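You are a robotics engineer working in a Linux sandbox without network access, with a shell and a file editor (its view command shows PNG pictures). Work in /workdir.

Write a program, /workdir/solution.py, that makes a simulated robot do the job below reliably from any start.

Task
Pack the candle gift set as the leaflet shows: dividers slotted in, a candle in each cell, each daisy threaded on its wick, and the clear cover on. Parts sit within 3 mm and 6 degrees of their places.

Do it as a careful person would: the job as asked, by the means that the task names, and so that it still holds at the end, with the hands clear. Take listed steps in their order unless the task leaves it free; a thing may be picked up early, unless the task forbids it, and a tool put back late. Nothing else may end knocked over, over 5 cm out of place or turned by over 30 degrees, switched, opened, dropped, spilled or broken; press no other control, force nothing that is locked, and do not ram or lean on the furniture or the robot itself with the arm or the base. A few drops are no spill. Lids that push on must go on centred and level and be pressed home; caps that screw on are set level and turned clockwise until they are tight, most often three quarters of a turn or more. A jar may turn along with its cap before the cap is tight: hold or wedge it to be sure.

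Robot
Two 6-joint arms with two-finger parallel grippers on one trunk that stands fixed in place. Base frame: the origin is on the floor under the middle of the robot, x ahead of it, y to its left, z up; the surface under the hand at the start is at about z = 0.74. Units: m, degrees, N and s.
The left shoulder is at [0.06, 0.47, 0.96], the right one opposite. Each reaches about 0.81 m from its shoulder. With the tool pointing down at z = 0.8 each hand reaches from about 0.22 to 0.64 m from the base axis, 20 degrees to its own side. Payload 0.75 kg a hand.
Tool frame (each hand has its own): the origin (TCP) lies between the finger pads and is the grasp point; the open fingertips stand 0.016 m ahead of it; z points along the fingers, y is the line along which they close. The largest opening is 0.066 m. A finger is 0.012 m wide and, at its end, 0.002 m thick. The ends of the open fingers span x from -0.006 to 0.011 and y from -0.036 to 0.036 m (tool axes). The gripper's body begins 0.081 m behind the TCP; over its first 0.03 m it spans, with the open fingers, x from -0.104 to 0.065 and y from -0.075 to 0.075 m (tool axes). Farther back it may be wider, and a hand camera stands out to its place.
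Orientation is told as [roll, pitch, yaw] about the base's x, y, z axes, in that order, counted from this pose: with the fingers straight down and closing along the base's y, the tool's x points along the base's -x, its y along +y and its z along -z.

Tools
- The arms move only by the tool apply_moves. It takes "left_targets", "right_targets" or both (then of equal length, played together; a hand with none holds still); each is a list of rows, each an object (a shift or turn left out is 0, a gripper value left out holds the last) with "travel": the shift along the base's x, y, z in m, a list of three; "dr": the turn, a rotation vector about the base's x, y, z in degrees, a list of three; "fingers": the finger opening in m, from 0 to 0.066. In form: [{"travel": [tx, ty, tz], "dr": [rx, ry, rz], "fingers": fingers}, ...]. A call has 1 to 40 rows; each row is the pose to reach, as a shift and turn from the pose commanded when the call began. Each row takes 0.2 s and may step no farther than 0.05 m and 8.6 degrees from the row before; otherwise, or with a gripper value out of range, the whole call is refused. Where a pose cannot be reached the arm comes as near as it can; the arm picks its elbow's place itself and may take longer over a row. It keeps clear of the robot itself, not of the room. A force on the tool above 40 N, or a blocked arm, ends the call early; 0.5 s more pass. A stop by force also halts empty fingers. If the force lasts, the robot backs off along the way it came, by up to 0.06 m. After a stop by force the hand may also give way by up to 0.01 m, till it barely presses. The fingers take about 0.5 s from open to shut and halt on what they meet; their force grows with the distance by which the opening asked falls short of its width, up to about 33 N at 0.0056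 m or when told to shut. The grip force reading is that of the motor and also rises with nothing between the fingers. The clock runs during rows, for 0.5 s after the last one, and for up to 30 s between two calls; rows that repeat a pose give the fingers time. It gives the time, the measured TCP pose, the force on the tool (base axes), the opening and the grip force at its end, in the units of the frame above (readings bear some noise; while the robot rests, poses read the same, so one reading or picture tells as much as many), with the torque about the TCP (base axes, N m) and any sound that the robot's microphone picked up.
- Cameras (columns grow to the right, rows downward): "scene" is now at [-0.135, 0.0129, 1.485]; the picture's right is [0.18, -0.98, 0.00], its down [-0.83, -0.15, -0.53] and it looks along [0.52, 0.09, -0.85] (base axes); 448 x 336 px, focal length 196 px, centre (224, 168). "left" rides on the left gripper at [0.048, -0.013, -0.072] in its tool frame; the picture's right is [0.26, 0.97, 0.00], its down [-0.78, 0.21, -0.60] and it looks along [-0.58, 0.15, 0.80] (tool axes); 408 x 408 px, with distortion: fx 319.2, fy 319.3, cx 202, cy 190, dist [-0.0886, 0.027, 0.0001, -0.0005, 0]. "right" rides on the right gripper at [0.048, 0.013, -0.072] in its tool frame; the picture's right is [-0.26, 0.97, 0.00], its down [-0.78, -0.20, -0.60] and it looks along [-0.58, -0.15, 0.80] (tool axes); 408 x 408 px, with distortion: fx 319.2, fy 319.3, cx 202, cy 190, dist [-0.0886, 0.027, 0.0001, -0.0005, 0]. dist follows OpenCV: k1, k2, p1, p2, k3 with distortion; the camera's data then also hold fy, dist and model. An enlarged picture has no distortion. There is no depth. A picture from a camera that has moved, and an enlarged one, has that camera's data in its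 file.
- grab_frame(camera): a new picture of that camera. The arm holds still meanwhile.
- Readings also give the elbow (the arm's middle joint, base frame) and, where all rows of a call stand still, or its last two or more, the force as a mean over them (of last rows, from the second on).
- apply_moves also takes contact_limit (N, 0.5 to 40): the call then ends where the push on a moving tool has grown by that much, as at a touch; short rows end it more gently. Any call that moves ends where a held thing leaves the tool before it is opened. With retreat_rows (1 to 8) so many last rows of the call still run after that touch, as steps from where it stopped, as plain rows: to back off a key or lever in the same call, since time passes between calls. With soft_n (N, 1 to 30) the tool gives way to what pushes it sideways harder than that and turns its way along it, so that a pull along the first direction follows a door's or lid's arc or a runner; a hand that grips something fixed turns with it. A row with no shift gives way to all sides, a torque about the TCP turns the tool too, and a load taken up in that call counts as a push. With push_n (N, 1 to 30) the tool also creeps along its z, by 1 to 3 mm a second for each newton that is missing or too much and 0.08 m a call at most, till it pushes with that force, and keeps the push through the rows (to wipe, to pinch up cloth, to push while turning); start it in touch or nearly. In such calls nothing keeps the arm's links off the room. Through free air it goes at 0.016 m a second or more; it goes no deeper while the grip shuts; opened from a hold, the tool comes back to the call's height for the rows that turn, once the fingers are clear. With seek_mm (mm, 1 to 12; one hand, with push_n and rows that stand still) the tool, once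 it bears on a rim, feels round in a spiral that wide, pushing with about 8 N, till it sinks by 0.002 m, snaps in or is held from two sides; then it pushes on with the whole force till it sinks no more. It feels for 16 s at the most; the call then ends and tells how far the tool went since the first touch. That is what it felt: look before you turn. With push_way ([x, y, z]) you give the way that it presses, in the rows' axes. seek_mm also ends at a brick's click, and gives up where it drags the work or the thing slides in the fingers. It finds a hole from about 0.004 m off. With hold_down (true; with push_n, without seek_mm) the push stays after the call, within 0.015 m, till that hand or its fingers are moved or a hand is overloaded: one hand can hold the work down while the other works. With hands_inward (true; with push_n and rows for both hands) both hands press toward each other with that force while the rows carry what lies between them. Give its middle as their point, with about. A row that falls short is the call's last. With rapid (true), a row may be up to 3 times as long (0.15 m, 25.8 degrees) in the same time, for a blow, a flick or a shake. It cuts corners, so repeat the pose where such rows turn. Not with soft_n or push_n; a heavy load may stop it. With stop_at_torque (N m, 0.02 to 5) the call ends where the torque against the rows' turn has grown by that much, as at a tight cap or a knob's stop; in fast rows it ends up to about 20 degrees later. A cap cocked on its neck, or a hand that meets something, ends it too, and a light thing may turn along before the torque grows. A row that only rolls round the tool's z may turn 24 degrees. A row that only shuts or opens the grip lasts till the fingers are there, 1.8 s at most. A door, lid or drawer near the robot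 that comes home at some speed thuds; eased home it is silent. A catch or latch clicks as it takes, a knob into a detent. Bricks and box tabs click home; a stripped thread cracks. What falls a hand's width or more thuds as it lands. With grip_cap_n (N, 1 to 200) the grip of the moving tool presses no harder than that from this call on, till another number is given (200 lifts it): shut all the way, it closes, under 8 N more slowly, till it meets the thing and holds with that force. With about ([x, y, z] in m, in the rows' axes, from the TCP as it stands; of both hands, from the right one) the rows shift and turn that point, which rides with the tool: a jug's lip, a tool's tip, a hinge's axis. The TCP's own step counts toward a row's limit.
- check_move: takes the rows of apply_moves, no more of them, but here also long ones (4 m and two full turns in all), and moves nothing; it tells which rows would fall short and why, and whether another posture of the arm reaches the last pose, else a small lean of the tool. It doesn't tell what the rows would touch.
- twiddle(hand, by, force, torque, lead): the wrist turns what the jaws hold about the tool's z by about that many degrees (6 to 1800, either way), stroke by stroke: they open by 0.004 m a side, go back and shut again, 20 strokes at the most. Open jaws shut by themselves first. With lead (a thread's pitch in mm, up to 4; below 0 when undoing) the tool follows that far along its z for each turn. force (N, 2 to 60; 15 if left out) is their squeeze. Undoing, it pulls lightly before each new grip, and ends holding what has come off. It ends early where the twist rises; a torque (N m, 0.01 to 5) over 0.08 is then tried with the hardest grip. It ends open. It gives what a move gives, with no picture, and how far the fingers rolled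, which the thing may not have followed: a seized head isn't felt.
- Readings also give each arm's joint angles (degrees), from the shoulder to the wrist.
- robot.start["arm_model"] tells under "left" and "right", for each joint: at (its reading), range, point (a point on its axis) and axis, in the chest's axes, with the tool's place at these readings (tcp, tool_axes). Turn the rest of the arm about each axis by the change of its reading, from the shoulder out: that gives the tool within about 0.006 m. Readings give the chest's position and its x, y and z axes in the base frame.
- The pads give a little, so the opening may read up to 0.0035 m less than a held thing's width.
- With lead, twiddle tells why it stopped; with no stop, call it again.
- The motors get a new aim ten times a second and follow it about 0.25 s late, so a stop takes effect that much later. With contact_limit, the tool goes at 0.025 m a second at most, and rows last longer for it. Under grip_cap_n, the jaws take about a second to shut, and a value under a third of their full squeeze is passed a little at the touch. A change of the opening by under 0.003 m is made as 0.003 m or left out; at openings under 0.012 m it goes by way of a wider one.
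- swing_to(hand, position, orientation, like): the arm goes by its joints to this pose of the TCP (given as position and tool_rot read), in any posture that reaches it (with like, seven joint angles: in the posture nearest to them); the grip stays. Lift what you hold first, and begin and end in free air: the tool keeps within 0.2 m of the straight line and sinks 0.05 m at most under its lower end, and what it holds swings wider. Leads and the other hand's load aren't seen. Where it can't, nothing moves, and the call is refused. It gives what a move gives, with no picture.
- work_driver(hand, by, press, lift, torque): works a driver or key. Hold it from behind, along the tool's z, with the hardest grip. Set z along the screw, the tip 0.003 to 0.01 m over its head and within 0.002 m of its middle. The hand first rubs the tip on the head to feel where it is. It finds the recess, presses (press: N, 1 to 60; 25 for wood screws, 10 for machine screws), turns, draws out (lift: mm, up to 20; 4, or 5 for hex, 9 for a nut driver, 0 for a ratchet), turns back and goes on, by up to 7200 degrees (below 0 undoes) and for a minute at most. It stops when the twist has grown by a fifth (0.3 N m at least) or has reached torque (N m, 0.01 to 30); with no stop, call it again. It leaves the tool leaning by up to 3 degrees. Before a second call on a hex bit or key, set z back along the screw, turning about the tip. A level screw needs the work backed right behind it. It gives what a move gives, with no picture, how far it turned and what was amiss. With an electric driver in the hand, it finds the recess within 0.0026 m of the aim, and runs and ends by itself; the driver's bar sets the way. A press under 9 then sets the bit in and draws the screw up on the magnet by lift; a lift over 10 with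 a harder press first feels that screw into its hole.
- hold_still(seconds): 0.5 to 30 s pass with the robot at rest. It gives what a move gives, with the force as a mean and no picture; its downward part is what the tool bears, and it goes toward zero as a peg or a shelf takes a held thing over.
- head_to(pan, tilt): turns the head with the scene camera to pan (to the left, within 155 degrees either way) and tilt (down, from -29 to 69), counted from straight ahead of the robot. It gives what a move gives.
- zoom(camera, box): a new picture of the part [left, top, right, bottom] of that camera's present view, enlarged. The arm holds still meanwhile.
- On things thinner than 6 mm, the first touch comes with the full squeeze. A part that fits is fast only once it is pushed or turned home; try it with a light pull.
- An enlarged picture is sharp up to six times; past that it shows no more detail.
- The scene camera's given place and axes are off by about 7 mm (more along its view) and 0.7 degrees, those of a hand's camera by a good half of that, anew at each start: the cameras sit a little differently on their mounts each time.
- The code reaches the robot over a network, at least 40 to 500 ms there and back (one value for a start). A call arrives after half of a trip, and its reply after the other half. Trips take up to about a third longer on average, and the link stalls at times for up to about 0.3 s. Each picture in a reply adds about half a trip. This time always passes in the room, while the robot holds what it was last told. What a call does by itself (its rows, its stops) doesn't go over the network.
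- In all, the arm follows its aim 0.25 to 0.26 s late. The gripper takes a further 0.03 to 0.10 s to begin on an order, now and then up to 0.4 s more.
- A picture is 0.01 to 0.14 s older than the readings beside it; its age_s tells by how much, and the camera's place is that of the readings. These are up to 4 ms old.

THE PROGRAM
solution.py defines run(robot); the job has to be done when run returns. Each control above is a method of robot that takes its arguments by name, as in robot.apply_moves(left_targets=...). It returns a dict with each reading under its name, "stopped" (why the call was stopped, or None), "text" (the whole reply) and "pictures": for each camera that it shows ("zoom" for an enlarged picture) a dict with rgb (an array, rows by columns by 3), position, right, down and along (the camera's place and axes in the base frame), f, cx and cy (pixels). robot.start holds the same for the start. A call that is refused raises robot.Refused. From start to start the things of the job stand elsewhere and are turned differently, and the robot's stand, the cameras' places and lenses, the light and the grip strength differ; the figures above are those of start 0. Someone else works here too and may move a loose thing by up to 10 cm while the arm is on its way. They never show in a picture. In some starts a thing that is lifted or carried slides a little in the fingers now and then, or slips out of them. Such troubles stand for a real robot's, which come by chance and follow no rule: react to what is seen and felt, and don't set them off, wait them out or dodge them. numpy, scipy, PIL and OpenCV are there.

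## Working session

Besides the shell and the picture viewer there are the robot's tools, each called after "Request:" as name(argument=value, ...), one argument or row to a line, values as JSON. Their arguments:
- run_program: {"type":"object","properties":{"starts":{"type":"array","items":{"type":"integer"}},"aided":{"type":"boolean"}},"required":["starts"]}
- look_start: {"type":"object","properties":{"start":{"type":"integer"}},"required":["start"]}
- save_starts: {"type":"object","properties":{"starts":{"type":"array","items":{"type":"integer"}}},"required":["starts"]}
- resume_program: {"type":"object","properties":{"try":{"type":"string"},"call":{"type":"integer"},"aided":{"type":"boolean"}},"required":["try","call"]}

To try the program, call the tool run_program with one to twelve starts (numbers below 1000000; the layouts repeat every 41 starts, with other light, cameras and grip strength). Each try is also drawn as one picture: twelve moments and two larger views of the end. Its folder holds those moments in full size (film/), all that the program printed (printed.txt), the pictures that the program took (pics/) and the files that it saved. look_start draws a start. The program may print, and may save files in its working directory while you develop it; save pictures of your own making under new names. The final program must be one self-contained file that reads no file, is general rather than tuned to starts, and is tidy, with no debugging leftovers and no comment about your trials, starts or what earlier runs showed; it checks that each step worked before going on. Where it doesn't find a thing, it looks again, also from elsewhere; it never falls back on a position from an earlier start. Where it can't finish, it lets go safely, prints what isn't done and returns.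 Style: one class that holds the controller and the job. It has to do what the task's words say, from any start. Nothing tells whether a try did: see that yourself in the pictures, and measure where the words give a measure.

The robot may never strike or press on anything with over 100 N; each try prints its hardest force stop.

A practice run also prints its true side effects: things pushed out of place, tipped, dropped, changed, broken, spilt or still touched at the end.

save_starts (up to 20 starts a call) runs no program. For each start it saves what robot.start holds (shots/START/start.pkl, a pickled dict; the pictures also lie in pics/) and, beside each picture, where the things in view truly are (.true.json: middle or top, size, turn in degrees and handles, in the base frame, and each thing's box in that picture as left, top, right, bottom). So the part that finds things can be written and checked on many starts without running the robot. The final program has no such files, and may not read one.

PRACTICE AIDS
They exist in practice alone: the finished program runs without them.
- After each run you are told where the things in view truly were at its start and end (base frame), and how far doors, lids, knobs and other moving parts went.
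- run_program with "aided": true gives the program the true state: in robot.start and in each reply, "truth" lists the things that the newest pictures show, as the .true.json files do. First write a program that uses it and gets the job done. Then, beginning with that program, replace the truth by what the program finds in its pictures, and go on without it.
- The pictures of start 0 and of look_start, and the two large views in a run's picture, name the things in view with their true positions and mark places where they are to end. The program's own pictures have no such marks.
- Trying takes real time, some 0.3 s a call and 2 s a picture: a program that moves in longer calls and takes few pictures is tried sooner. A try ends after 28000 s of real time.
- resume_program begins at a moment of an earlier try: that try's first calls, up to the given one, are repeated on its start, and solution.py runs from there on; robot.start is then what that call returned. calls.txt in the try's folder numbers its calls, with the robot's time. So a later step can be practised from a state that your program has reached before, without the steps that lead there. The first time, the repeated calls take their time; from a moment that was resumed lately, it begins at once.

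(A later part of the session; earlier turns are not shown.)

View /workdir/tmp/a.png

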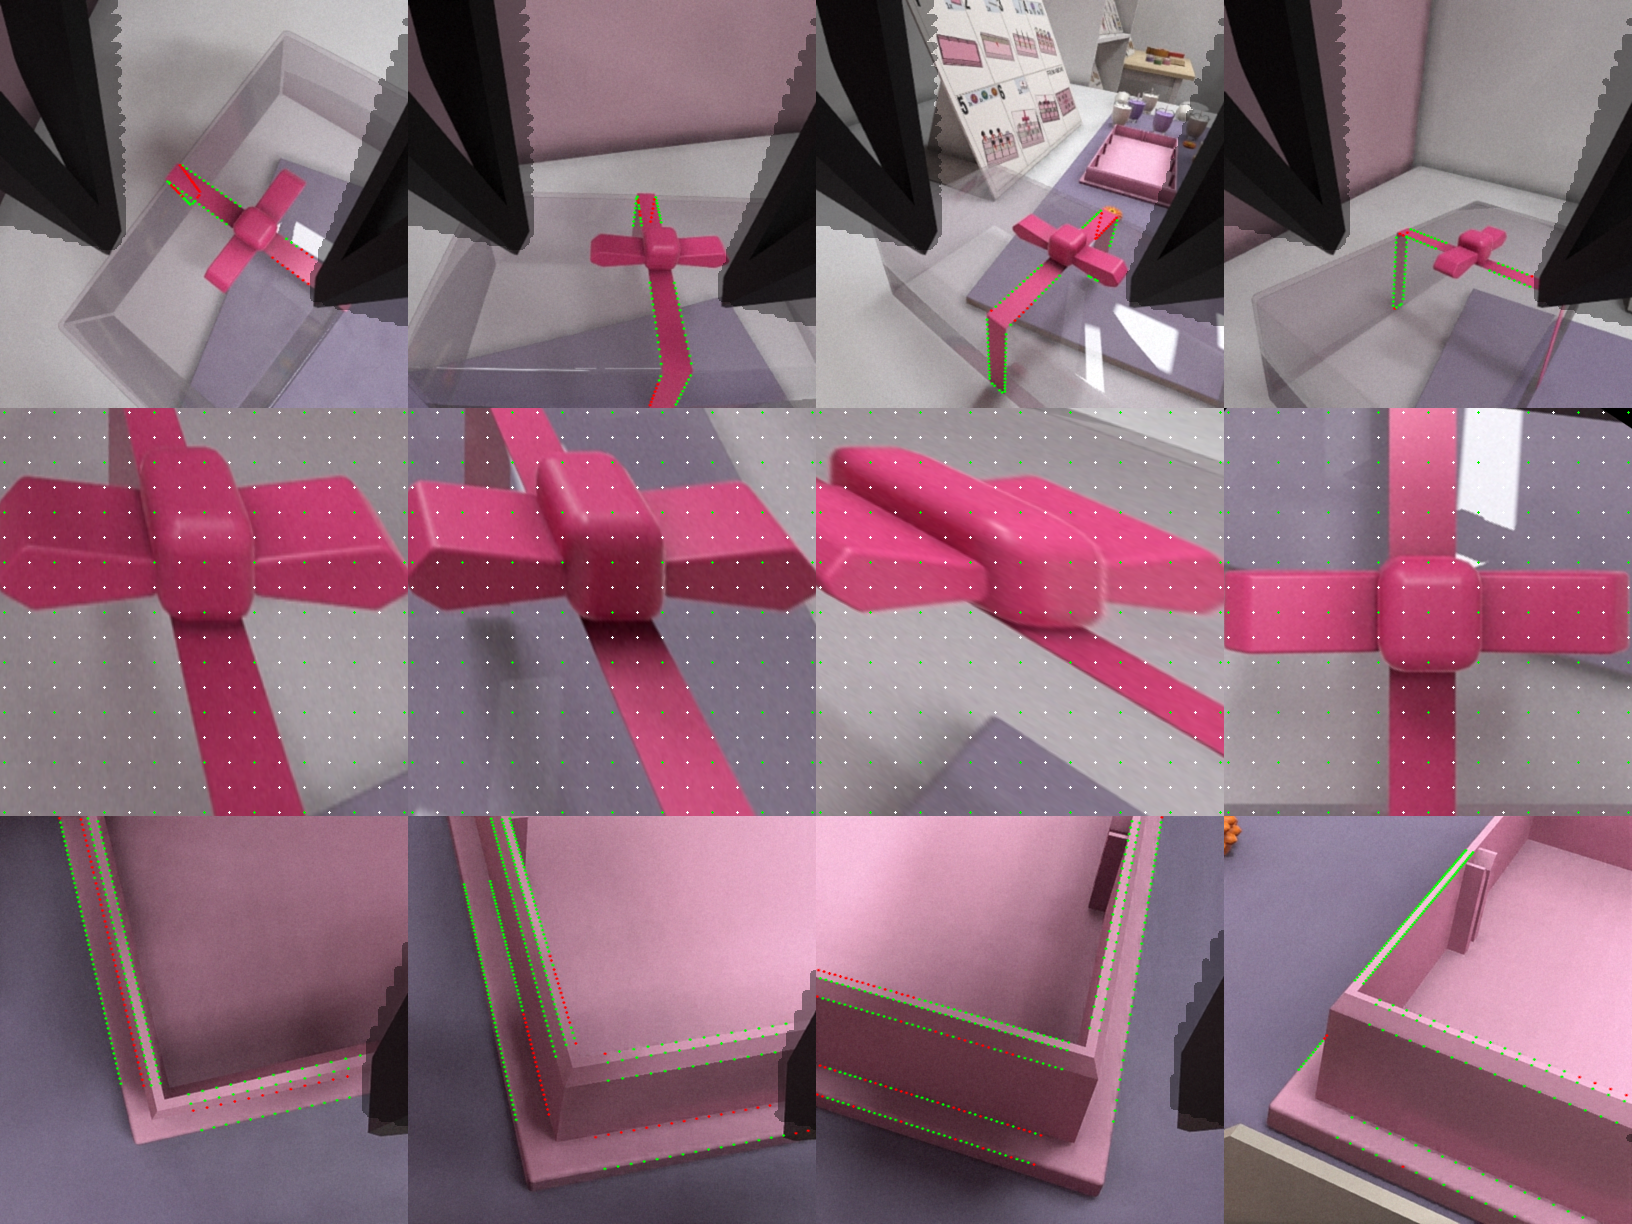

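```bash
cd /workdir; ls; ls src dev; wc -l src/*.py dev/*.py; cat src/a_base.py
```

```text
an1.py
an10.py
an11.py
an12.py
an13.py
an14.py
an15.py
an16.py
an17.py
an18.py
an19.py
an2.py
an3.py
an4.py
an5.py
an6.py
an7.py
an8.py
an9.py
build.py
cal1.py
dev
fing.py
geo.py
geo1.py
geo2.py
geo3.py
kin.py
lib0.py
load.py
mont.py
pics
pk.py
plot.py
runs
shots
solution.py
src
start0
t14.py
t15.py
t16.py
t17.py
t18.py
tmp
vis.py
dev:
base.py
t19.py
t20.py
t22.py
t24.py

src:
a_base.py
b_models.py
c_arms.py
d_room.py
e_motion.py
  243 src/a_base.py
  127 src/b_models.py
  137 src/c_arms.py
   56 src/d_room.py
  235 src/e_motion.py
   49 dev/base.py
    9 dev/t19.py
   23 dev/t20.py
   11 dev/t22.py
   21 dev/t24.py
  911 total
"""Pack the candle gift set: dividers, candles, daisies and the clear cover.

Lengths are in metres, angles in degrees, and poses are 4 x 4 matrices. A "step" is a
shift and a rotation vector, six numbers in the axes of the pose that it is applied to.
"""
from functools import lru_cache
from itertools import product
from types import SimpleNamespace as Bag

import cv2
import numpy as np
from numpy.linalg import inv, norm
from scipy.spatial.transform import Rotation

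BOARD, TABLE = 0.749, 0.740         # heights of the work board and of the table under it
UP = np.array([0.0, 0.0, 1.0])
DOWN = np.diag([-1.0, 1.0, -1.0])   # axes of a tool that points straight down
TIP = 0.016                         # the fingertips stand this far ahead of the TCP
WRIST = 0.2                         # the wrist lies this far behind the TCP
WIDE = 0.066


# ---------------------------------------------------------------------------- geometry

def turn(vector):
    return cv2.Rodrigues(np.radians(np.asarray(vector, float)))[0]


def pose(place=(0.0, 0.0, 0.0), axes=np.eye(3)):
    result = np.eye(4)
    result[:3, :3], result[:3, 3] = axes, place
    return result


def level(x, y, z, yaw=0.0):
    return pose((x, y, z), turn((0, 0, yaw)))


def stepped(start, step):
    return start @ pose(step[:3], turn(step[3:]))


def step_between(start, end):
    relative = inv(start) @ end
    return np.r_[relative[:3, 3], Rotation.from_matrix(relative[:3, :3]).as_rotvec(degrees=True)]


def shifted(start, shift):
    return pose(start[:3, 3] + shift, start[:3, :3])


def carry(frame, points):
    return np.asarray(points, float) @ frame[:3, :3].T + frame[:3, 3]


def unit(vectors):
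    return vectors / np.maximum(norm(vectors, axis=-1, keepdims=True), 1e-12)


def heading(vector):
    return np.degrees(np.arctan2(vector[1], vector[0]))


def tilt_of(frame):
    return np.degrees(np.arccos(np.clip(frame[2, 2], -1, 1)))


def circle(radius, height, angles):
    angles = np.radians(angles)
    return np.stack(np.broadcast_arrays(radius * np.cos(angles), radius * np.sin(angles), height), -1)


def gripper_gap(points, opening):
    """Rough distance from points, given in the tool frame, to the gripper."""
    x, y, back = points[..., 0], np.abs(points[..., 1]), TIP - points[..., 2]
    up = np.clip(back, 0, 0.06)
    finger = np.max([-back, opening / 2 - y, 0.95 * (y - opening / 2 - 0.0015 - 0.4 * up),
                     0.9 * (x - 0.004 - 0.5 * up), 0.9 * (-x - 0.004 - 0.4 * up)], axis=0)
    body = np.max([0.092 - back, y - 0.078, x - 0.04, -x - 0.105], axis=0)
    camera = np.max([0.08 - back, y - 0.03, x - 0.07, -x], axis=0)
    return np.min([finger, body, camera], axis=0)


# ---------------------------------------------------------------------------- pictures

def camera_pose(picture):
    u, _, v = np.linalg.svd(np.array([picture["right"], picture["down"], picture["along"]], float).T)
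    return pose(picture["position"], u @ v)


def make_view(picture, place):
    """A picture with its lens and the camera's pose; `free` marks the usable pixels."""
    rgb = np.asarray(picture["rgb"])
    return Bag(rgb=rgb, tone=np.log(cv2.GaussianBlur(rgb.astype(np.float32), (0, 0), 0.6) + 8), pose=place,
               focal=np.array([picture["f"], picture.get("fy", picture["f"])]),
               centre=np.array([picture["cx"], picture["cy"]]) - 0.5,
               lens=np.array(picture.get("dist", np.zeros(5)), float),
               free=np.ones(rgb.shape[:2], np.float32))


def project(view, points):
    local = (points - view.pose[:3, 3]) @ view.pose[:3, :3]
    xy = local[..., :2] / np.maximum(local[..., 2:], 1e-3)
    if view.lens.any():
        k1, k2, p1, p2, k3 = view.lens
        x, y = xy[..., 0], xy[..., 1]
        r2 = np.minimum(x * x + y * y, 1.5)
        gain = 1 + r2 * (k1 + r2 * (k2 + r2 * k3))
        xy = np.stack([x * gain + 2 * p1 * x * y + p2 * (r2 + 2 * x * x),
                       y * gain + 2 * p2 * x * y + p1 * (r2 + 2 * y * y)], -1)
    return xy * view.focal + view.centre


def rays(view, pixels):
    flat = (np.asarray(pixels, float).reshape(-1, 1, 2) - view.centre) / view.focal
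    xy = cv2.undistortPoints(flat, np.eye(3), view.lens).reshape(-1, 2)
    return unit(np.c_[xy, np.ones(len(xy))] @ view.pose[:3, :3].T).reshape(np.shape(pixels)[:-1] + (3,))


def sample(image, pixels):
    """Interpolated values of an image; zero outside it."""
    flat = np.asarray(pixels, np.float32).reshape(-1, 2)
    count = len(flat)
    flat = np.vstack([flat, np.zeros((1024 - count % 1024, 2), np.float32)]).reshape(-1, 1024, 2)
    values = cv2.remap(image, flat, None, cv2.INTER_LINEAR).reshape((-1,) + image.shape[2:])
    return values[:count].reshape(np.shape(pixels)[:-1] + image.shape[2:])


def pixel_size(view, point):
    return norm(point - view.pose[:3, 3]) / view.focal[0]


def hide_fingers(view, tool, opening):
    height, width = view.free.shape
    grid = np.stack(np.meshgrid(np.arange(1.5, width, 4), np.arange(1.5, height, 4)), -1)
    eye, ways = carry(inv(tool), view.pose[:3, 3]), rays(view, grid) @ tool[:3, :3]
    depths = np.r_[np.arange(-0.058, TIP, 0.003), TIP]
    points = eye + ways[..., None, :] * ((depths - eye[2]) / ways[..., 2:])[..., None]
    free = (gripper_gap(points, opening).min(-1) > 0.0008).astype(np.float32)
    view.free = (cv2.resize(free, (width, height)) > 0.9).astype(np.float32)


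# ---------------------------------------------------------------------------- fitting
# A model is a function of a view and a pose. It gives the thing's edges that show in the
# view: points and tangents in the thing's own frame, and the change of colour across each.

def edge_normals(view, place, points, tangents):
    pixels = project(view, carry(place, points))
    along = project(view, carry(place, points + 1e-4 * tangents)) - pixels
    return pixels, unit(along[:, ::-1] * [-1, 1])


def usable_edges(view, model, place):
    points, tangents, change = model(view, place)
    pixels, normals = edge_normals(view, place, points, tangents)
    keep = (sample(view.free, pixels + 2 * normals) > 0.99) & (sample(view.free, pixels - 2 * normals) > 0.99)
    return points[keep], pixels[keep], normals[keep], unit(change[keep])


def edge_offsets(view, pixels, normals, change, reach):
    """How far along each normal the picture shows that change of colour; NaN where it doesn't."""
    gap = max(1, int(reach / 5))
    along = 0.5 * np.arange(-int(2 * reach) - gap - 1, int(2 * reach) + gap + 2)
    line = pixels[:, None] + along[:, None] * normals[:, None]
    side = 1.5 * (normals[:, ::-1] * [1, -1])[:, None]
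    colour = sum(np.exp(sample(view.tone, line + k * side)) for k in (-1, 0, 1))
    profile = np.einsum("nkc,nc->nk", colour / colour.mean(1, keepdims=True), change)
    free = sample(view.free, line + side) * sample(view.free, line - side) > 0.99
    slope = np.where(free[:, 2 * gap:] & free[:, :-2 * gap], profile[:, 2 * gap:] - profile[:, :-2 * gap], np.nan)
    before, here, after = slope[:, :-2], slope[:, 1:-1], slope[:, 2:]
    along = along[gap + 1:-gap - 1]
    peak = (here >= before) & (here > after) & (here > 0.025)
    merit = np.sqrt(np.where(peak, here, 0)) * np.exp(-(along / reach) ** 2)
    best = np.arange(len(merit)), merit.argmax(1)
    vertex = 0.25 * (before - after)[best] / np.minimum((before - 2 * here + after)[best], -1e-9)
    return np.where(merit[best] > 0, along[best[1]] + vertex, np.nan)


def fit(views, model, start, spread, reaches, prior=None, grain=0.00012):
    """Draw a model onto the edges in the views, searching `reaches` (m) to either side in turn.

    The pose may leave `prior` (or `start`) by steps spread @ u with u of about unit size.
    The result tells the pose, how sharply it is known, and what share of the edges agreed.
    """
    spread = np.diag(spread) if np.ndim(spread) == 1 else spread
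    prior = start if prior is None else prior
    u = np.linalg.lstsq(spread, step_between(prior, start), rcond=None)[0]
    probes = np.diag([1e-5] * 3 + [0.01] * 3)
    place = stepped(prior, spread @ u)
    for reach in reaches:
        found, expected = [], 0
        for view in views:
            points, pixels, normals, change = usable_edges(view, model, place)
            if len(points):
                size = pixel_size(view, carry(place, points.mean(0)))
                width = max(reach / size, 2.0)
                offsets = edge_offsets(view, pixels, normals, change, width)
                seen = np.isfinite(offsets)
                found.append((view, points[seen], (pixels + offsets[:, None] * normals)[seen], normals[seen],
                              max(width / 6, grain / size, 0.3)))
                expected += len(points)
        if sum(len(entry[1]) for entry in found) < 6:
            return Bag(pose=place, sharpness=np.zeros((6, 6)), share=0.0, count=0)

        def misses(trial):
            return np.concatenate([((project(v, carry(trial, p)) - at) * n).sum(1) / noise
                                   for v, p, at, n, noise in found])

        for _ in range(4):
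            miss = misses(place)
            slopes = np.stack([(misses(stepped(place, p)) - miss) / p.sum() for p in probes], 1)
            weighted = slopes.T / (1 + miss ** 2)
            sharpness = weighted @ slopes
            u -= np.linalg.solve(spread.T @ sharpness @ spread + np.eye(len(u)), spread.T @ weighted @ miss + u)
            place = stepped(prior, spread @ u)
    count = int((np.abs(misses(place)) < 2).sum())
    return Bag(pose=place, sharpness=sharpness, share=count / expected, count=count)


def hunt(view, model, start, spread, blurs):
    """Search widely for a model's pose: draw many poses, keep the best, draw again among them."""
    spread = np.diag(spread) if np.ndim(spread) == 1 else spread
    chance = np.random.default_rng(0)
    slopes = [cv2.Sobel(view.tone, cv2.CV_32F, 1 - k, k, scale=0.125) * view.free[..., None] for k in (0, 1)]
    size = pixel_size(view, start[:3, 3])
    draws, place = 1.3 * chance.standard_normal((2500, spread.shape[1])), start
    for blur in blurs:
        points, _, normals, change = usable_edges(view, model, place)
        if len(points) < 6:
            break
        some = chance.permutation(len(points))[:250]
        steps = draws @ spread.T
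        turns = Rotation.from_rotvec(steps[:, 3:], degrees=True).as_matrix()
        pixels = project(view, carry(start, points[some] @ turns.transpose(0, 2, 1) + steps[:, None, :3]))
        width = max(blur / size, 0.7)
        slope = sum(np.einsum("mnc,nc->mn", sample(cv2.GaussianBlur(slopes[k], (0, 0), width), pixels),
                              change[some] * normals[some, k, None]) for k in (0, 1))
        merit = np.tanh(6 * width * slope).sum(1) - 0.5 * (draws ** 2).sum(1)
        best = draws[np.argsort(-merit)[:40]]
        place = stepped(start, spread @ best[0])
        scatter = chance.standard_normal((1000, 40)) @ (best - best.mean(0)) / 40 ** 0.5
        draws = np.vstack([best, best[chance.integers(0, 20, 1000)] + 0.8 * scatter])
    return place
```

```bash
cd /workdir; cat src/b_models.py; cat src/c_arms.py
```

```text
# ---------------------------------------------------------------------------- the things

SHADES = {  # typical colour of a side and of a top
    "tray": ((150, 80, 110), (215, 150, 185)), "board": ((100, 70, 45), (125, 115, 150)),
    "table": ((100, 100, 100), (190, 192, 195)), "wood": ((105, 80, 50), (160, 130, 90)),
    "card": ((140, 130, 120), (205, 205, 200)), "ribbon": ((170, 40, 85), (215, 55, 110)),
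    "unknown": ((135, 120, 150), (135, 120, 150)), "screen": ((1, 1, 1), (1, 1, 1)),
}
FLOOR, WALL, PITCH = 0.005, 0.027, 0.062    # the tray's floor and wall heights, and its cell size
CARD = 0.034                                # height of a divider


def box(middle, size, low, high, stuff):
    middle, half = np.array(middle, float), np.array(size) / 2
    return np.r_[middle - half, low], np.r_[middle + half, high], stuff


def tray_boxes():
    boxes = [box((0, 0), (0.141, 0.265), 0, FLOOR, "tray")]
    for side in (1, -1):
        boxes += [box((side * 0.06325, 0), (0.0025, 0.253), FLOOR, WALL, "tray"),
                  box((0, side * 0.12525), (0.129, 0.0025), FLOOR, WALL, "tray")]
        for rib in (0.0033, -0.0033):
            boxes.append(box((rib, side * 0.122), (0.003, 0.004), FLOOR, 0.024, "tray"))
            boxes += [box((side * 0.06, k * PITCH + rib), (0.004, 0.003), FLOOR, 0.024, "tray") for k in (-1, 0, 1)]
    return boxes


def divider_boxes(long):
    """A divider that runs along y: a full strip, and a strip that the notches cut."""
    length, notches = (0.246, (-PITCH, 0, PITCH)) if long else (0.122, (0,))
    ends = [-length / 2] + [n + side * 0.0018 for n in notches for side in (-1, 1)] + [length / 2]
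    full, cut = (0, CARD / 2) if long else (CARD / 2, 0)
    return [box((0, 0), (0.003, length), full, full + CARD / 2, "card")] + [
        box((0, (a + b) / 2), (0.003, b - a), cut, cut + CARD / 2, "card") for a, b in zip(ends[::2], ends[1::2])]


def moved_boxes(boxes, frame):
    corners = [carry(frame, [low, high]) for low, high, _ in boxes]
    return [(c.min(0), c.max(0), b[2]) for c, b in zip(corners, boxes)]


STANDS = [level(-0.107, 0, 0)] + [level(-0.148, y, 0) for y in (-0.155, 0, 0.155)]   # on the board
SLOTS = [level(0, 0, FLOOR)] + [level(0, k * PITCH, FLOOR, 90) for k in (-1, 0, 1)]  # in the tray
GROUND = [box((0, 0), (2, 2), -0.02, 0, "board")]
TABLE_TOP = [box((0, 0), (2, 2), -0.03, TABLE - BOARD, "table")]


def stand_boxes():
    return [box(stand[:2, 3] + (side * 0.0048, end * (0.04 if k else 0.09)), (0.006, 0.012), 0, 0.012, "wood")
            for k, stand in enumerate(STANDS) for side in (1, -1) for end in (1, -1)]


def board_boxes(standing):
    """The work board and the dividers that stand on it, seen from the tray's usual place."""
    return [box((-0.06, 0), (0.318, 0.798), TABLE - BOARD, 0, "board")] + stand_boxes() + [
        part for k in standing for part in moved_boxes(divider_boxes(k == 0), STANDS[k])]


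def cast(eye, ways, low, high):
    """Distance to the first box that each ray meets, that box, and whether it meets its top."""
    scale = (1 / np.where(np.abs(ways) < 1e-9, 1e-9, ways)).T[..., None]
    a, b = scale * (low - eye).T[:, None], scale * (high - eye).T[:, None]
    entries = np.minimum(a, b)
    enter = entries.max(0)
    distance = np.where((enter < np.maximum(a, b).min(0)) & (enter > 0), enter, 9.0)
    first = np.arange(len(ways)), distance.argmin(1)
    return distance[first], first[1], entries[2][first] == enter[first]


def box_model(boxes, scenery=(), spacing=0.004):
    """Model of a thing made of boxes. Scenery stands behind it or hides it, and isn't fitted."""
    points, tangents = [], []
    for low, high, stuff in boxes:
        for axis, corner in product(range(3), product((0, 1), repeat=2)):
            length = high[axis] - low[axis]
            if length > 0.008:
                count = int(length / (spacing * (3 if stuff == "board" else 1))) + 1
                part = np.tile(np.insert(np.array(corner, float), axis, 0), (count, 1))
                part[:, axis] = np.linspace(0.003 / length, 1 - 0.003 / length, count)
                points.append(low + part * (high - low))
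                tangents.append(np.tile(np.eye(3)[axis], (count, 1)))
    points, tangents = np.vstack(points), np.vstack(tangents)
    every = list(boxes) + list(scenery) + [box((0, 0), (4, 4), -0.3, -0.2, "unknown")]
    low, high = (np.array([b[k] for b in every]) for k in (0, 1))
    shades = np.log(np.array([SHADES[b[2]] for b in every]) + 8.0)
    screens = np.array([b[2] == "screen" for b in every])

    def model(view, place):
        pixels, normals = edge_normals(view, place, points, tangents)
        near = np.flatnonzero(sample(view.free, pixels) > 0.99)
        if not len(near):
            return points[near], tangents[near], points[near]
        eye = carry(inv(place), view.pose[:3, 3])
        (d1, box1, top1), (d2, box2, top2) = (
            cast(eye, rays(view, pixels[near] + side * normals[near]) @ place[:3, :3], low, high) for side in (0.2, -0.2))
        change = shades[box1, top1.astype(int)] - shades[box2, top2.astype(int)]
        shown = np.abs(np.minimum(d1, d2) - norm(points[near] - eye, axis=1)) < 0.002
        shown &= (norm(change, axis=1) > 0.1) & ~screens[box1] & ~screens[box2]
        return points[near[shown]], tangents[near[shown]], change[shown]

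    return model


def joined(*members):
    """One model out of several, each given with its pose in the whole."""
    def model(view, place):
        parts = [(part(view, place @ frame), frame) for part, frame in members]
        return (np.vstack([carry(frame, edges[0]) for edges, frame in parts]),
                np.vstack([edges[1] @ frame[:3, :3].T for edges, frame in parts]),
                np.vstack([edges[2] for edges, _ in parts]))
    return model


def finger_model(opening):
    """The outline of the two fingers as the hand's own camera sees it, in the tool frame."""
    outline = 1e-3 * np.array([(-17.03, 3.85, -24), (-2.73, -0.1, 16), (6.97, -0.03, 16),
                               (6.97, 2.32, 16), (13.19, 14.8, -14)]) + (0, opening / 2, 0)
    points, tangents = [], []
    for side, (k, count) in product((1, -1), ((0, 24), (1, 7), (3, 20))):
        a, b = outline[k:k + 2] * (1, side, 1)
        points.append(np.linspace(a, b, count + 2)[1:-1])
        tangents.append(np.tile(side * unit(b - a), (count, 1)))
    points, tangents = np.vstack(points), np.vstack(tangents)
    return lambda view, place: (points, tangents, -np.ones_like(points))


# ---------------------------------------------------------------------------- the arms

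JOINTS = [0, 1, 3, 4, 5, 6]     # the third of the seven joints is fixed
REACH = 0.594                   # the farthest that the wrist goes from the shoulder
# How far an arm may differ from its readings: joint zeros, a step of its foot, a step of its tool.
DOUBT = np.array([0.5, 0.7, 1.0, 2.5, 2.5, 2.5, 0.015, 0.015, 0.006, 0.1, 0.1, 1.0] + [0.001] * 3 + [0.2] * 3)


def read_pose(reply, hand):
    axes = Rotation.from_euler("xyz", reply[hand + "_tool_rot"], degrees=True).as_matrix() @ DOWN
    return pose(reply[hand + "_position"], axes)


def make_arm(start, hand):
    model, chest = start["arm_model"][hand], np.array(start["chest position"])
    u, _, v = np.linalg.svd(np.array(model["tool_axes"]).T)
    points, picture = np.array(model["point"])[JOINTS] + chest, start["pictures"][hand]
    mount = inv(read_pose(start, hand)) @ camera_pose(picture)
    return Bag(hand=hand, points=points, axes=unit(np.array(model["axis"])[JOINTS]), shoulder=points[1],
               zero=np.array(model["at"])[JOINTS], home=pose(model["tcp"] + chest, u @ v),
               limits=np.array(model["range"])[JOINTS], errors=np.zeros(18), spread=np.diag(DOUBT),
               stated_mount=mount, mount=mount, lens=make_view(picture, mount),
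               command=read_pose(start, hand), unsure=False, held=None)


def forward(arm, joints):
    """The tool's pose as it would be read, and its shift and turn per degree of each joint."""
    frame, axes, points = np.eye(4), np.empty((6, 3)), np.empty((6, 3))
    for k in range(6):
        axes[k], points[k] = frame[:3, :3] @ arm.axes[k], carry(frame, arm.points[k])
        spin = turn(arm.axes[k] * (joints[k] - arm.zero[k]))
        frame = frame @ pose(arm.points[k] - spin @ arm.points[k], spin)
    frame = frame @ arm.home
    return frame, np.vstack([np.radians(np.cross(axes, frame[:3, 3] - points)).T, axes.T])


def inverse(arm, goal, joints):
    for _ in range(40):
        frame, slopes = forward(arm, joints)
        miss = step_between(frame, goal).reshape(2, 3) @ frame[:3, :3].T
        change = np.linalg.lstsq(slopes, miss.ravel(), rcond=None)[0]
        joints = joints + change * min(1, 15 / max(np.abs(change).max(), 1e-9))
        if np.abs(change).max() < 1e-3:
            return joints
    return None


def foot_of(arm, errors):
    shoulder = pose(arm.shoulder)
    return stepped(shoulder, errors[6:12]) @ inv(shoulder)


def true_tool(arm, joints, errors=None):
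    errors = arm.errors if errors is None else errors
    return stepped(foot_of(arm, errors) @ forward(arm, joints + errors[:6])[0], errors[12:])


def wrist_of(arm, tool):
    """The wrist's place from the shoulder, and the tool's roll out of the arm's plane."""
    wrist = tool[:3, 3] - WRIST * tool[:3, 2] - arm.shoulder - arm.errors[6:9]
    across = np.cross(UP, wrist)
    return wrist, np.degrees(np.arctan2(-across @ tool[:3, 0], across @ tool[:3, 1]))


def joints_for(arm, tool, near=None):
    """The joint readings at which the tool truly has this pose; None if there are none."""
    if near is None:
        wrist, roll = wrist_of(arm, tool)
        near = np.array([arm.axes[0, 2] * heading(wrist), 20, 80, 0, 60, -roll * arm.axes[5] @ arm.home[:3, 2]])
    goal = inv(foot_of(arm, arm.errors)) @ tool @ inv(stepped(np.eye(4), arm.errors[12:]))
    joints = inverse(arm, goal, near + arm.errors[:6])
    return None if joints is None else joints - arm.errors[:6]


def workable(arm, joints):
    """Whether a posture keeps off the joints' limits and off the wrist's dead point."""
    if joints is None:
        return False
    wrist = carry(forward(arm, joints)[0], (0, 0, -WRIST)) - arm.shoulder
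    return (norm(wrist) < REACH and norm(wrist[:2]) > 0.2 and joints[4] > 18 and abs(joints[3]) < 100
            and (np.abs(joints - arm.limits.mean(1)) < np.diff(arm.limits)[:, 0] / 2 - 4).all())


def line(arm, joints, tool):
    """Postures that lead the tool straight from a posture to a pose; None if it can't follow."""
    start, postures = true_tool(arm, joints), [joints]
    step = step_between(start, tool)
    for share in np.linspace(0, 1, int(norm(step[:3]) / 0.02 + norm(step[3:]) / 10) + 2)[1:]:
        postures.append(joints_for(arm, stepped(start, share * step), postures[-1]))
        if postures[-1] is None:
            return None
    return np.array(postures)


def leaning(bearing, lean, roll=0.0):
    """Axes of a tool whose tip leans from straight down toward a compass bearing."""
    return turn((0, 0, bearing)) @ turn((0, -lean, 0)) @ DOWN @ turn((0, 0, roll))


def motor_lead(arm, joints, ways):
    """How far the motors must be told beyond a posture, against weight and against friction."""
    tool, slopes = forward(arm, joints)
    levers = np.degrees(slopes[2])
    wrist_lever = norm((tool[:3, 3] - WRIST * tool[:3, 2] - arm.shoulder)[:2])
    sag = np.array([0, 0.066 - 2.4 * wrist_lever, -0.47, 2.6 * levers[3], 0.9 * levers[4], 0])
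    return sag + ways * (0.13, 0.22 - 0.55 * sag[1], 0.38, 0, 0, 0)


def seen_slopes(arm, joints, thing):
    """A fixed thing's pose in the hand camera's frame, and how it changes with the arm's errors."""
    seen = [inv(true_tool(arm, joints, arm.errors + probe) @ arm.mount) @ thing
            for probe in np.vstack([np.zeros(18), np.diag(DOUBT * 1e-3)])]
    return seen[0], np.stack([step_between(seen[0], other) for other in seen[1:]], 1) / (DOUBT * 1e-3)


def calibrate(arm, sightings, thing):
    """Find the arm's errors that best explain its sightings of a thing at a known place."""
    slack = np.diag(np.square([0.00025] * 3 + [0.1] * 3))
    for lap in range(4):
        normal, pull = np.diag(DOUBT ** -2), arm.errors / DOUBT ** 2
        for sighting in sightings:
            seen, slopes = seen_slopes(arm, sighting.joints, thing)
            miss = step_between(sighting.seen, seen)
            weight = sighting.sharpness @ inv(np.eye(6) + slack @ sighting.sharpness)
            sighting.strain = miss @ weight @ miss
            weight = weight / (1 + (lap > 1) * sighting.strain / 25)
            normal, pull = normal + slopes.T @ weight @ slopes, pull + slopes.T @ weight @ miss
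        arm.errors = arm.errors - np.linalg.solve(normal, pull)
    arm.spread = np.linalg.cholesky(inv(normal))


# Views of the board for learning an arm: the point aimed at, the tool's bearing, lean and roll, the range.
STUDIES = [(-0.05, 0.03, 0, 5, 0, 0.33), (-0.08, 0.1, 30, 20, 0, 0.3), (-0.06, 0.0, -50, 0, 0, 0.26),
           (-0.1, 0.12, 0, -15, 0, 0.24), (-0.06, 0.08, 0, 12, 80, 0.24), (-0.06, 0.05, 0, 12, -90, 0.24),
           (-0.02, -0.06, 0, 25, 0, 0.24), (-0.1, -0.08, 45, 5, 0, 0.22)]
```

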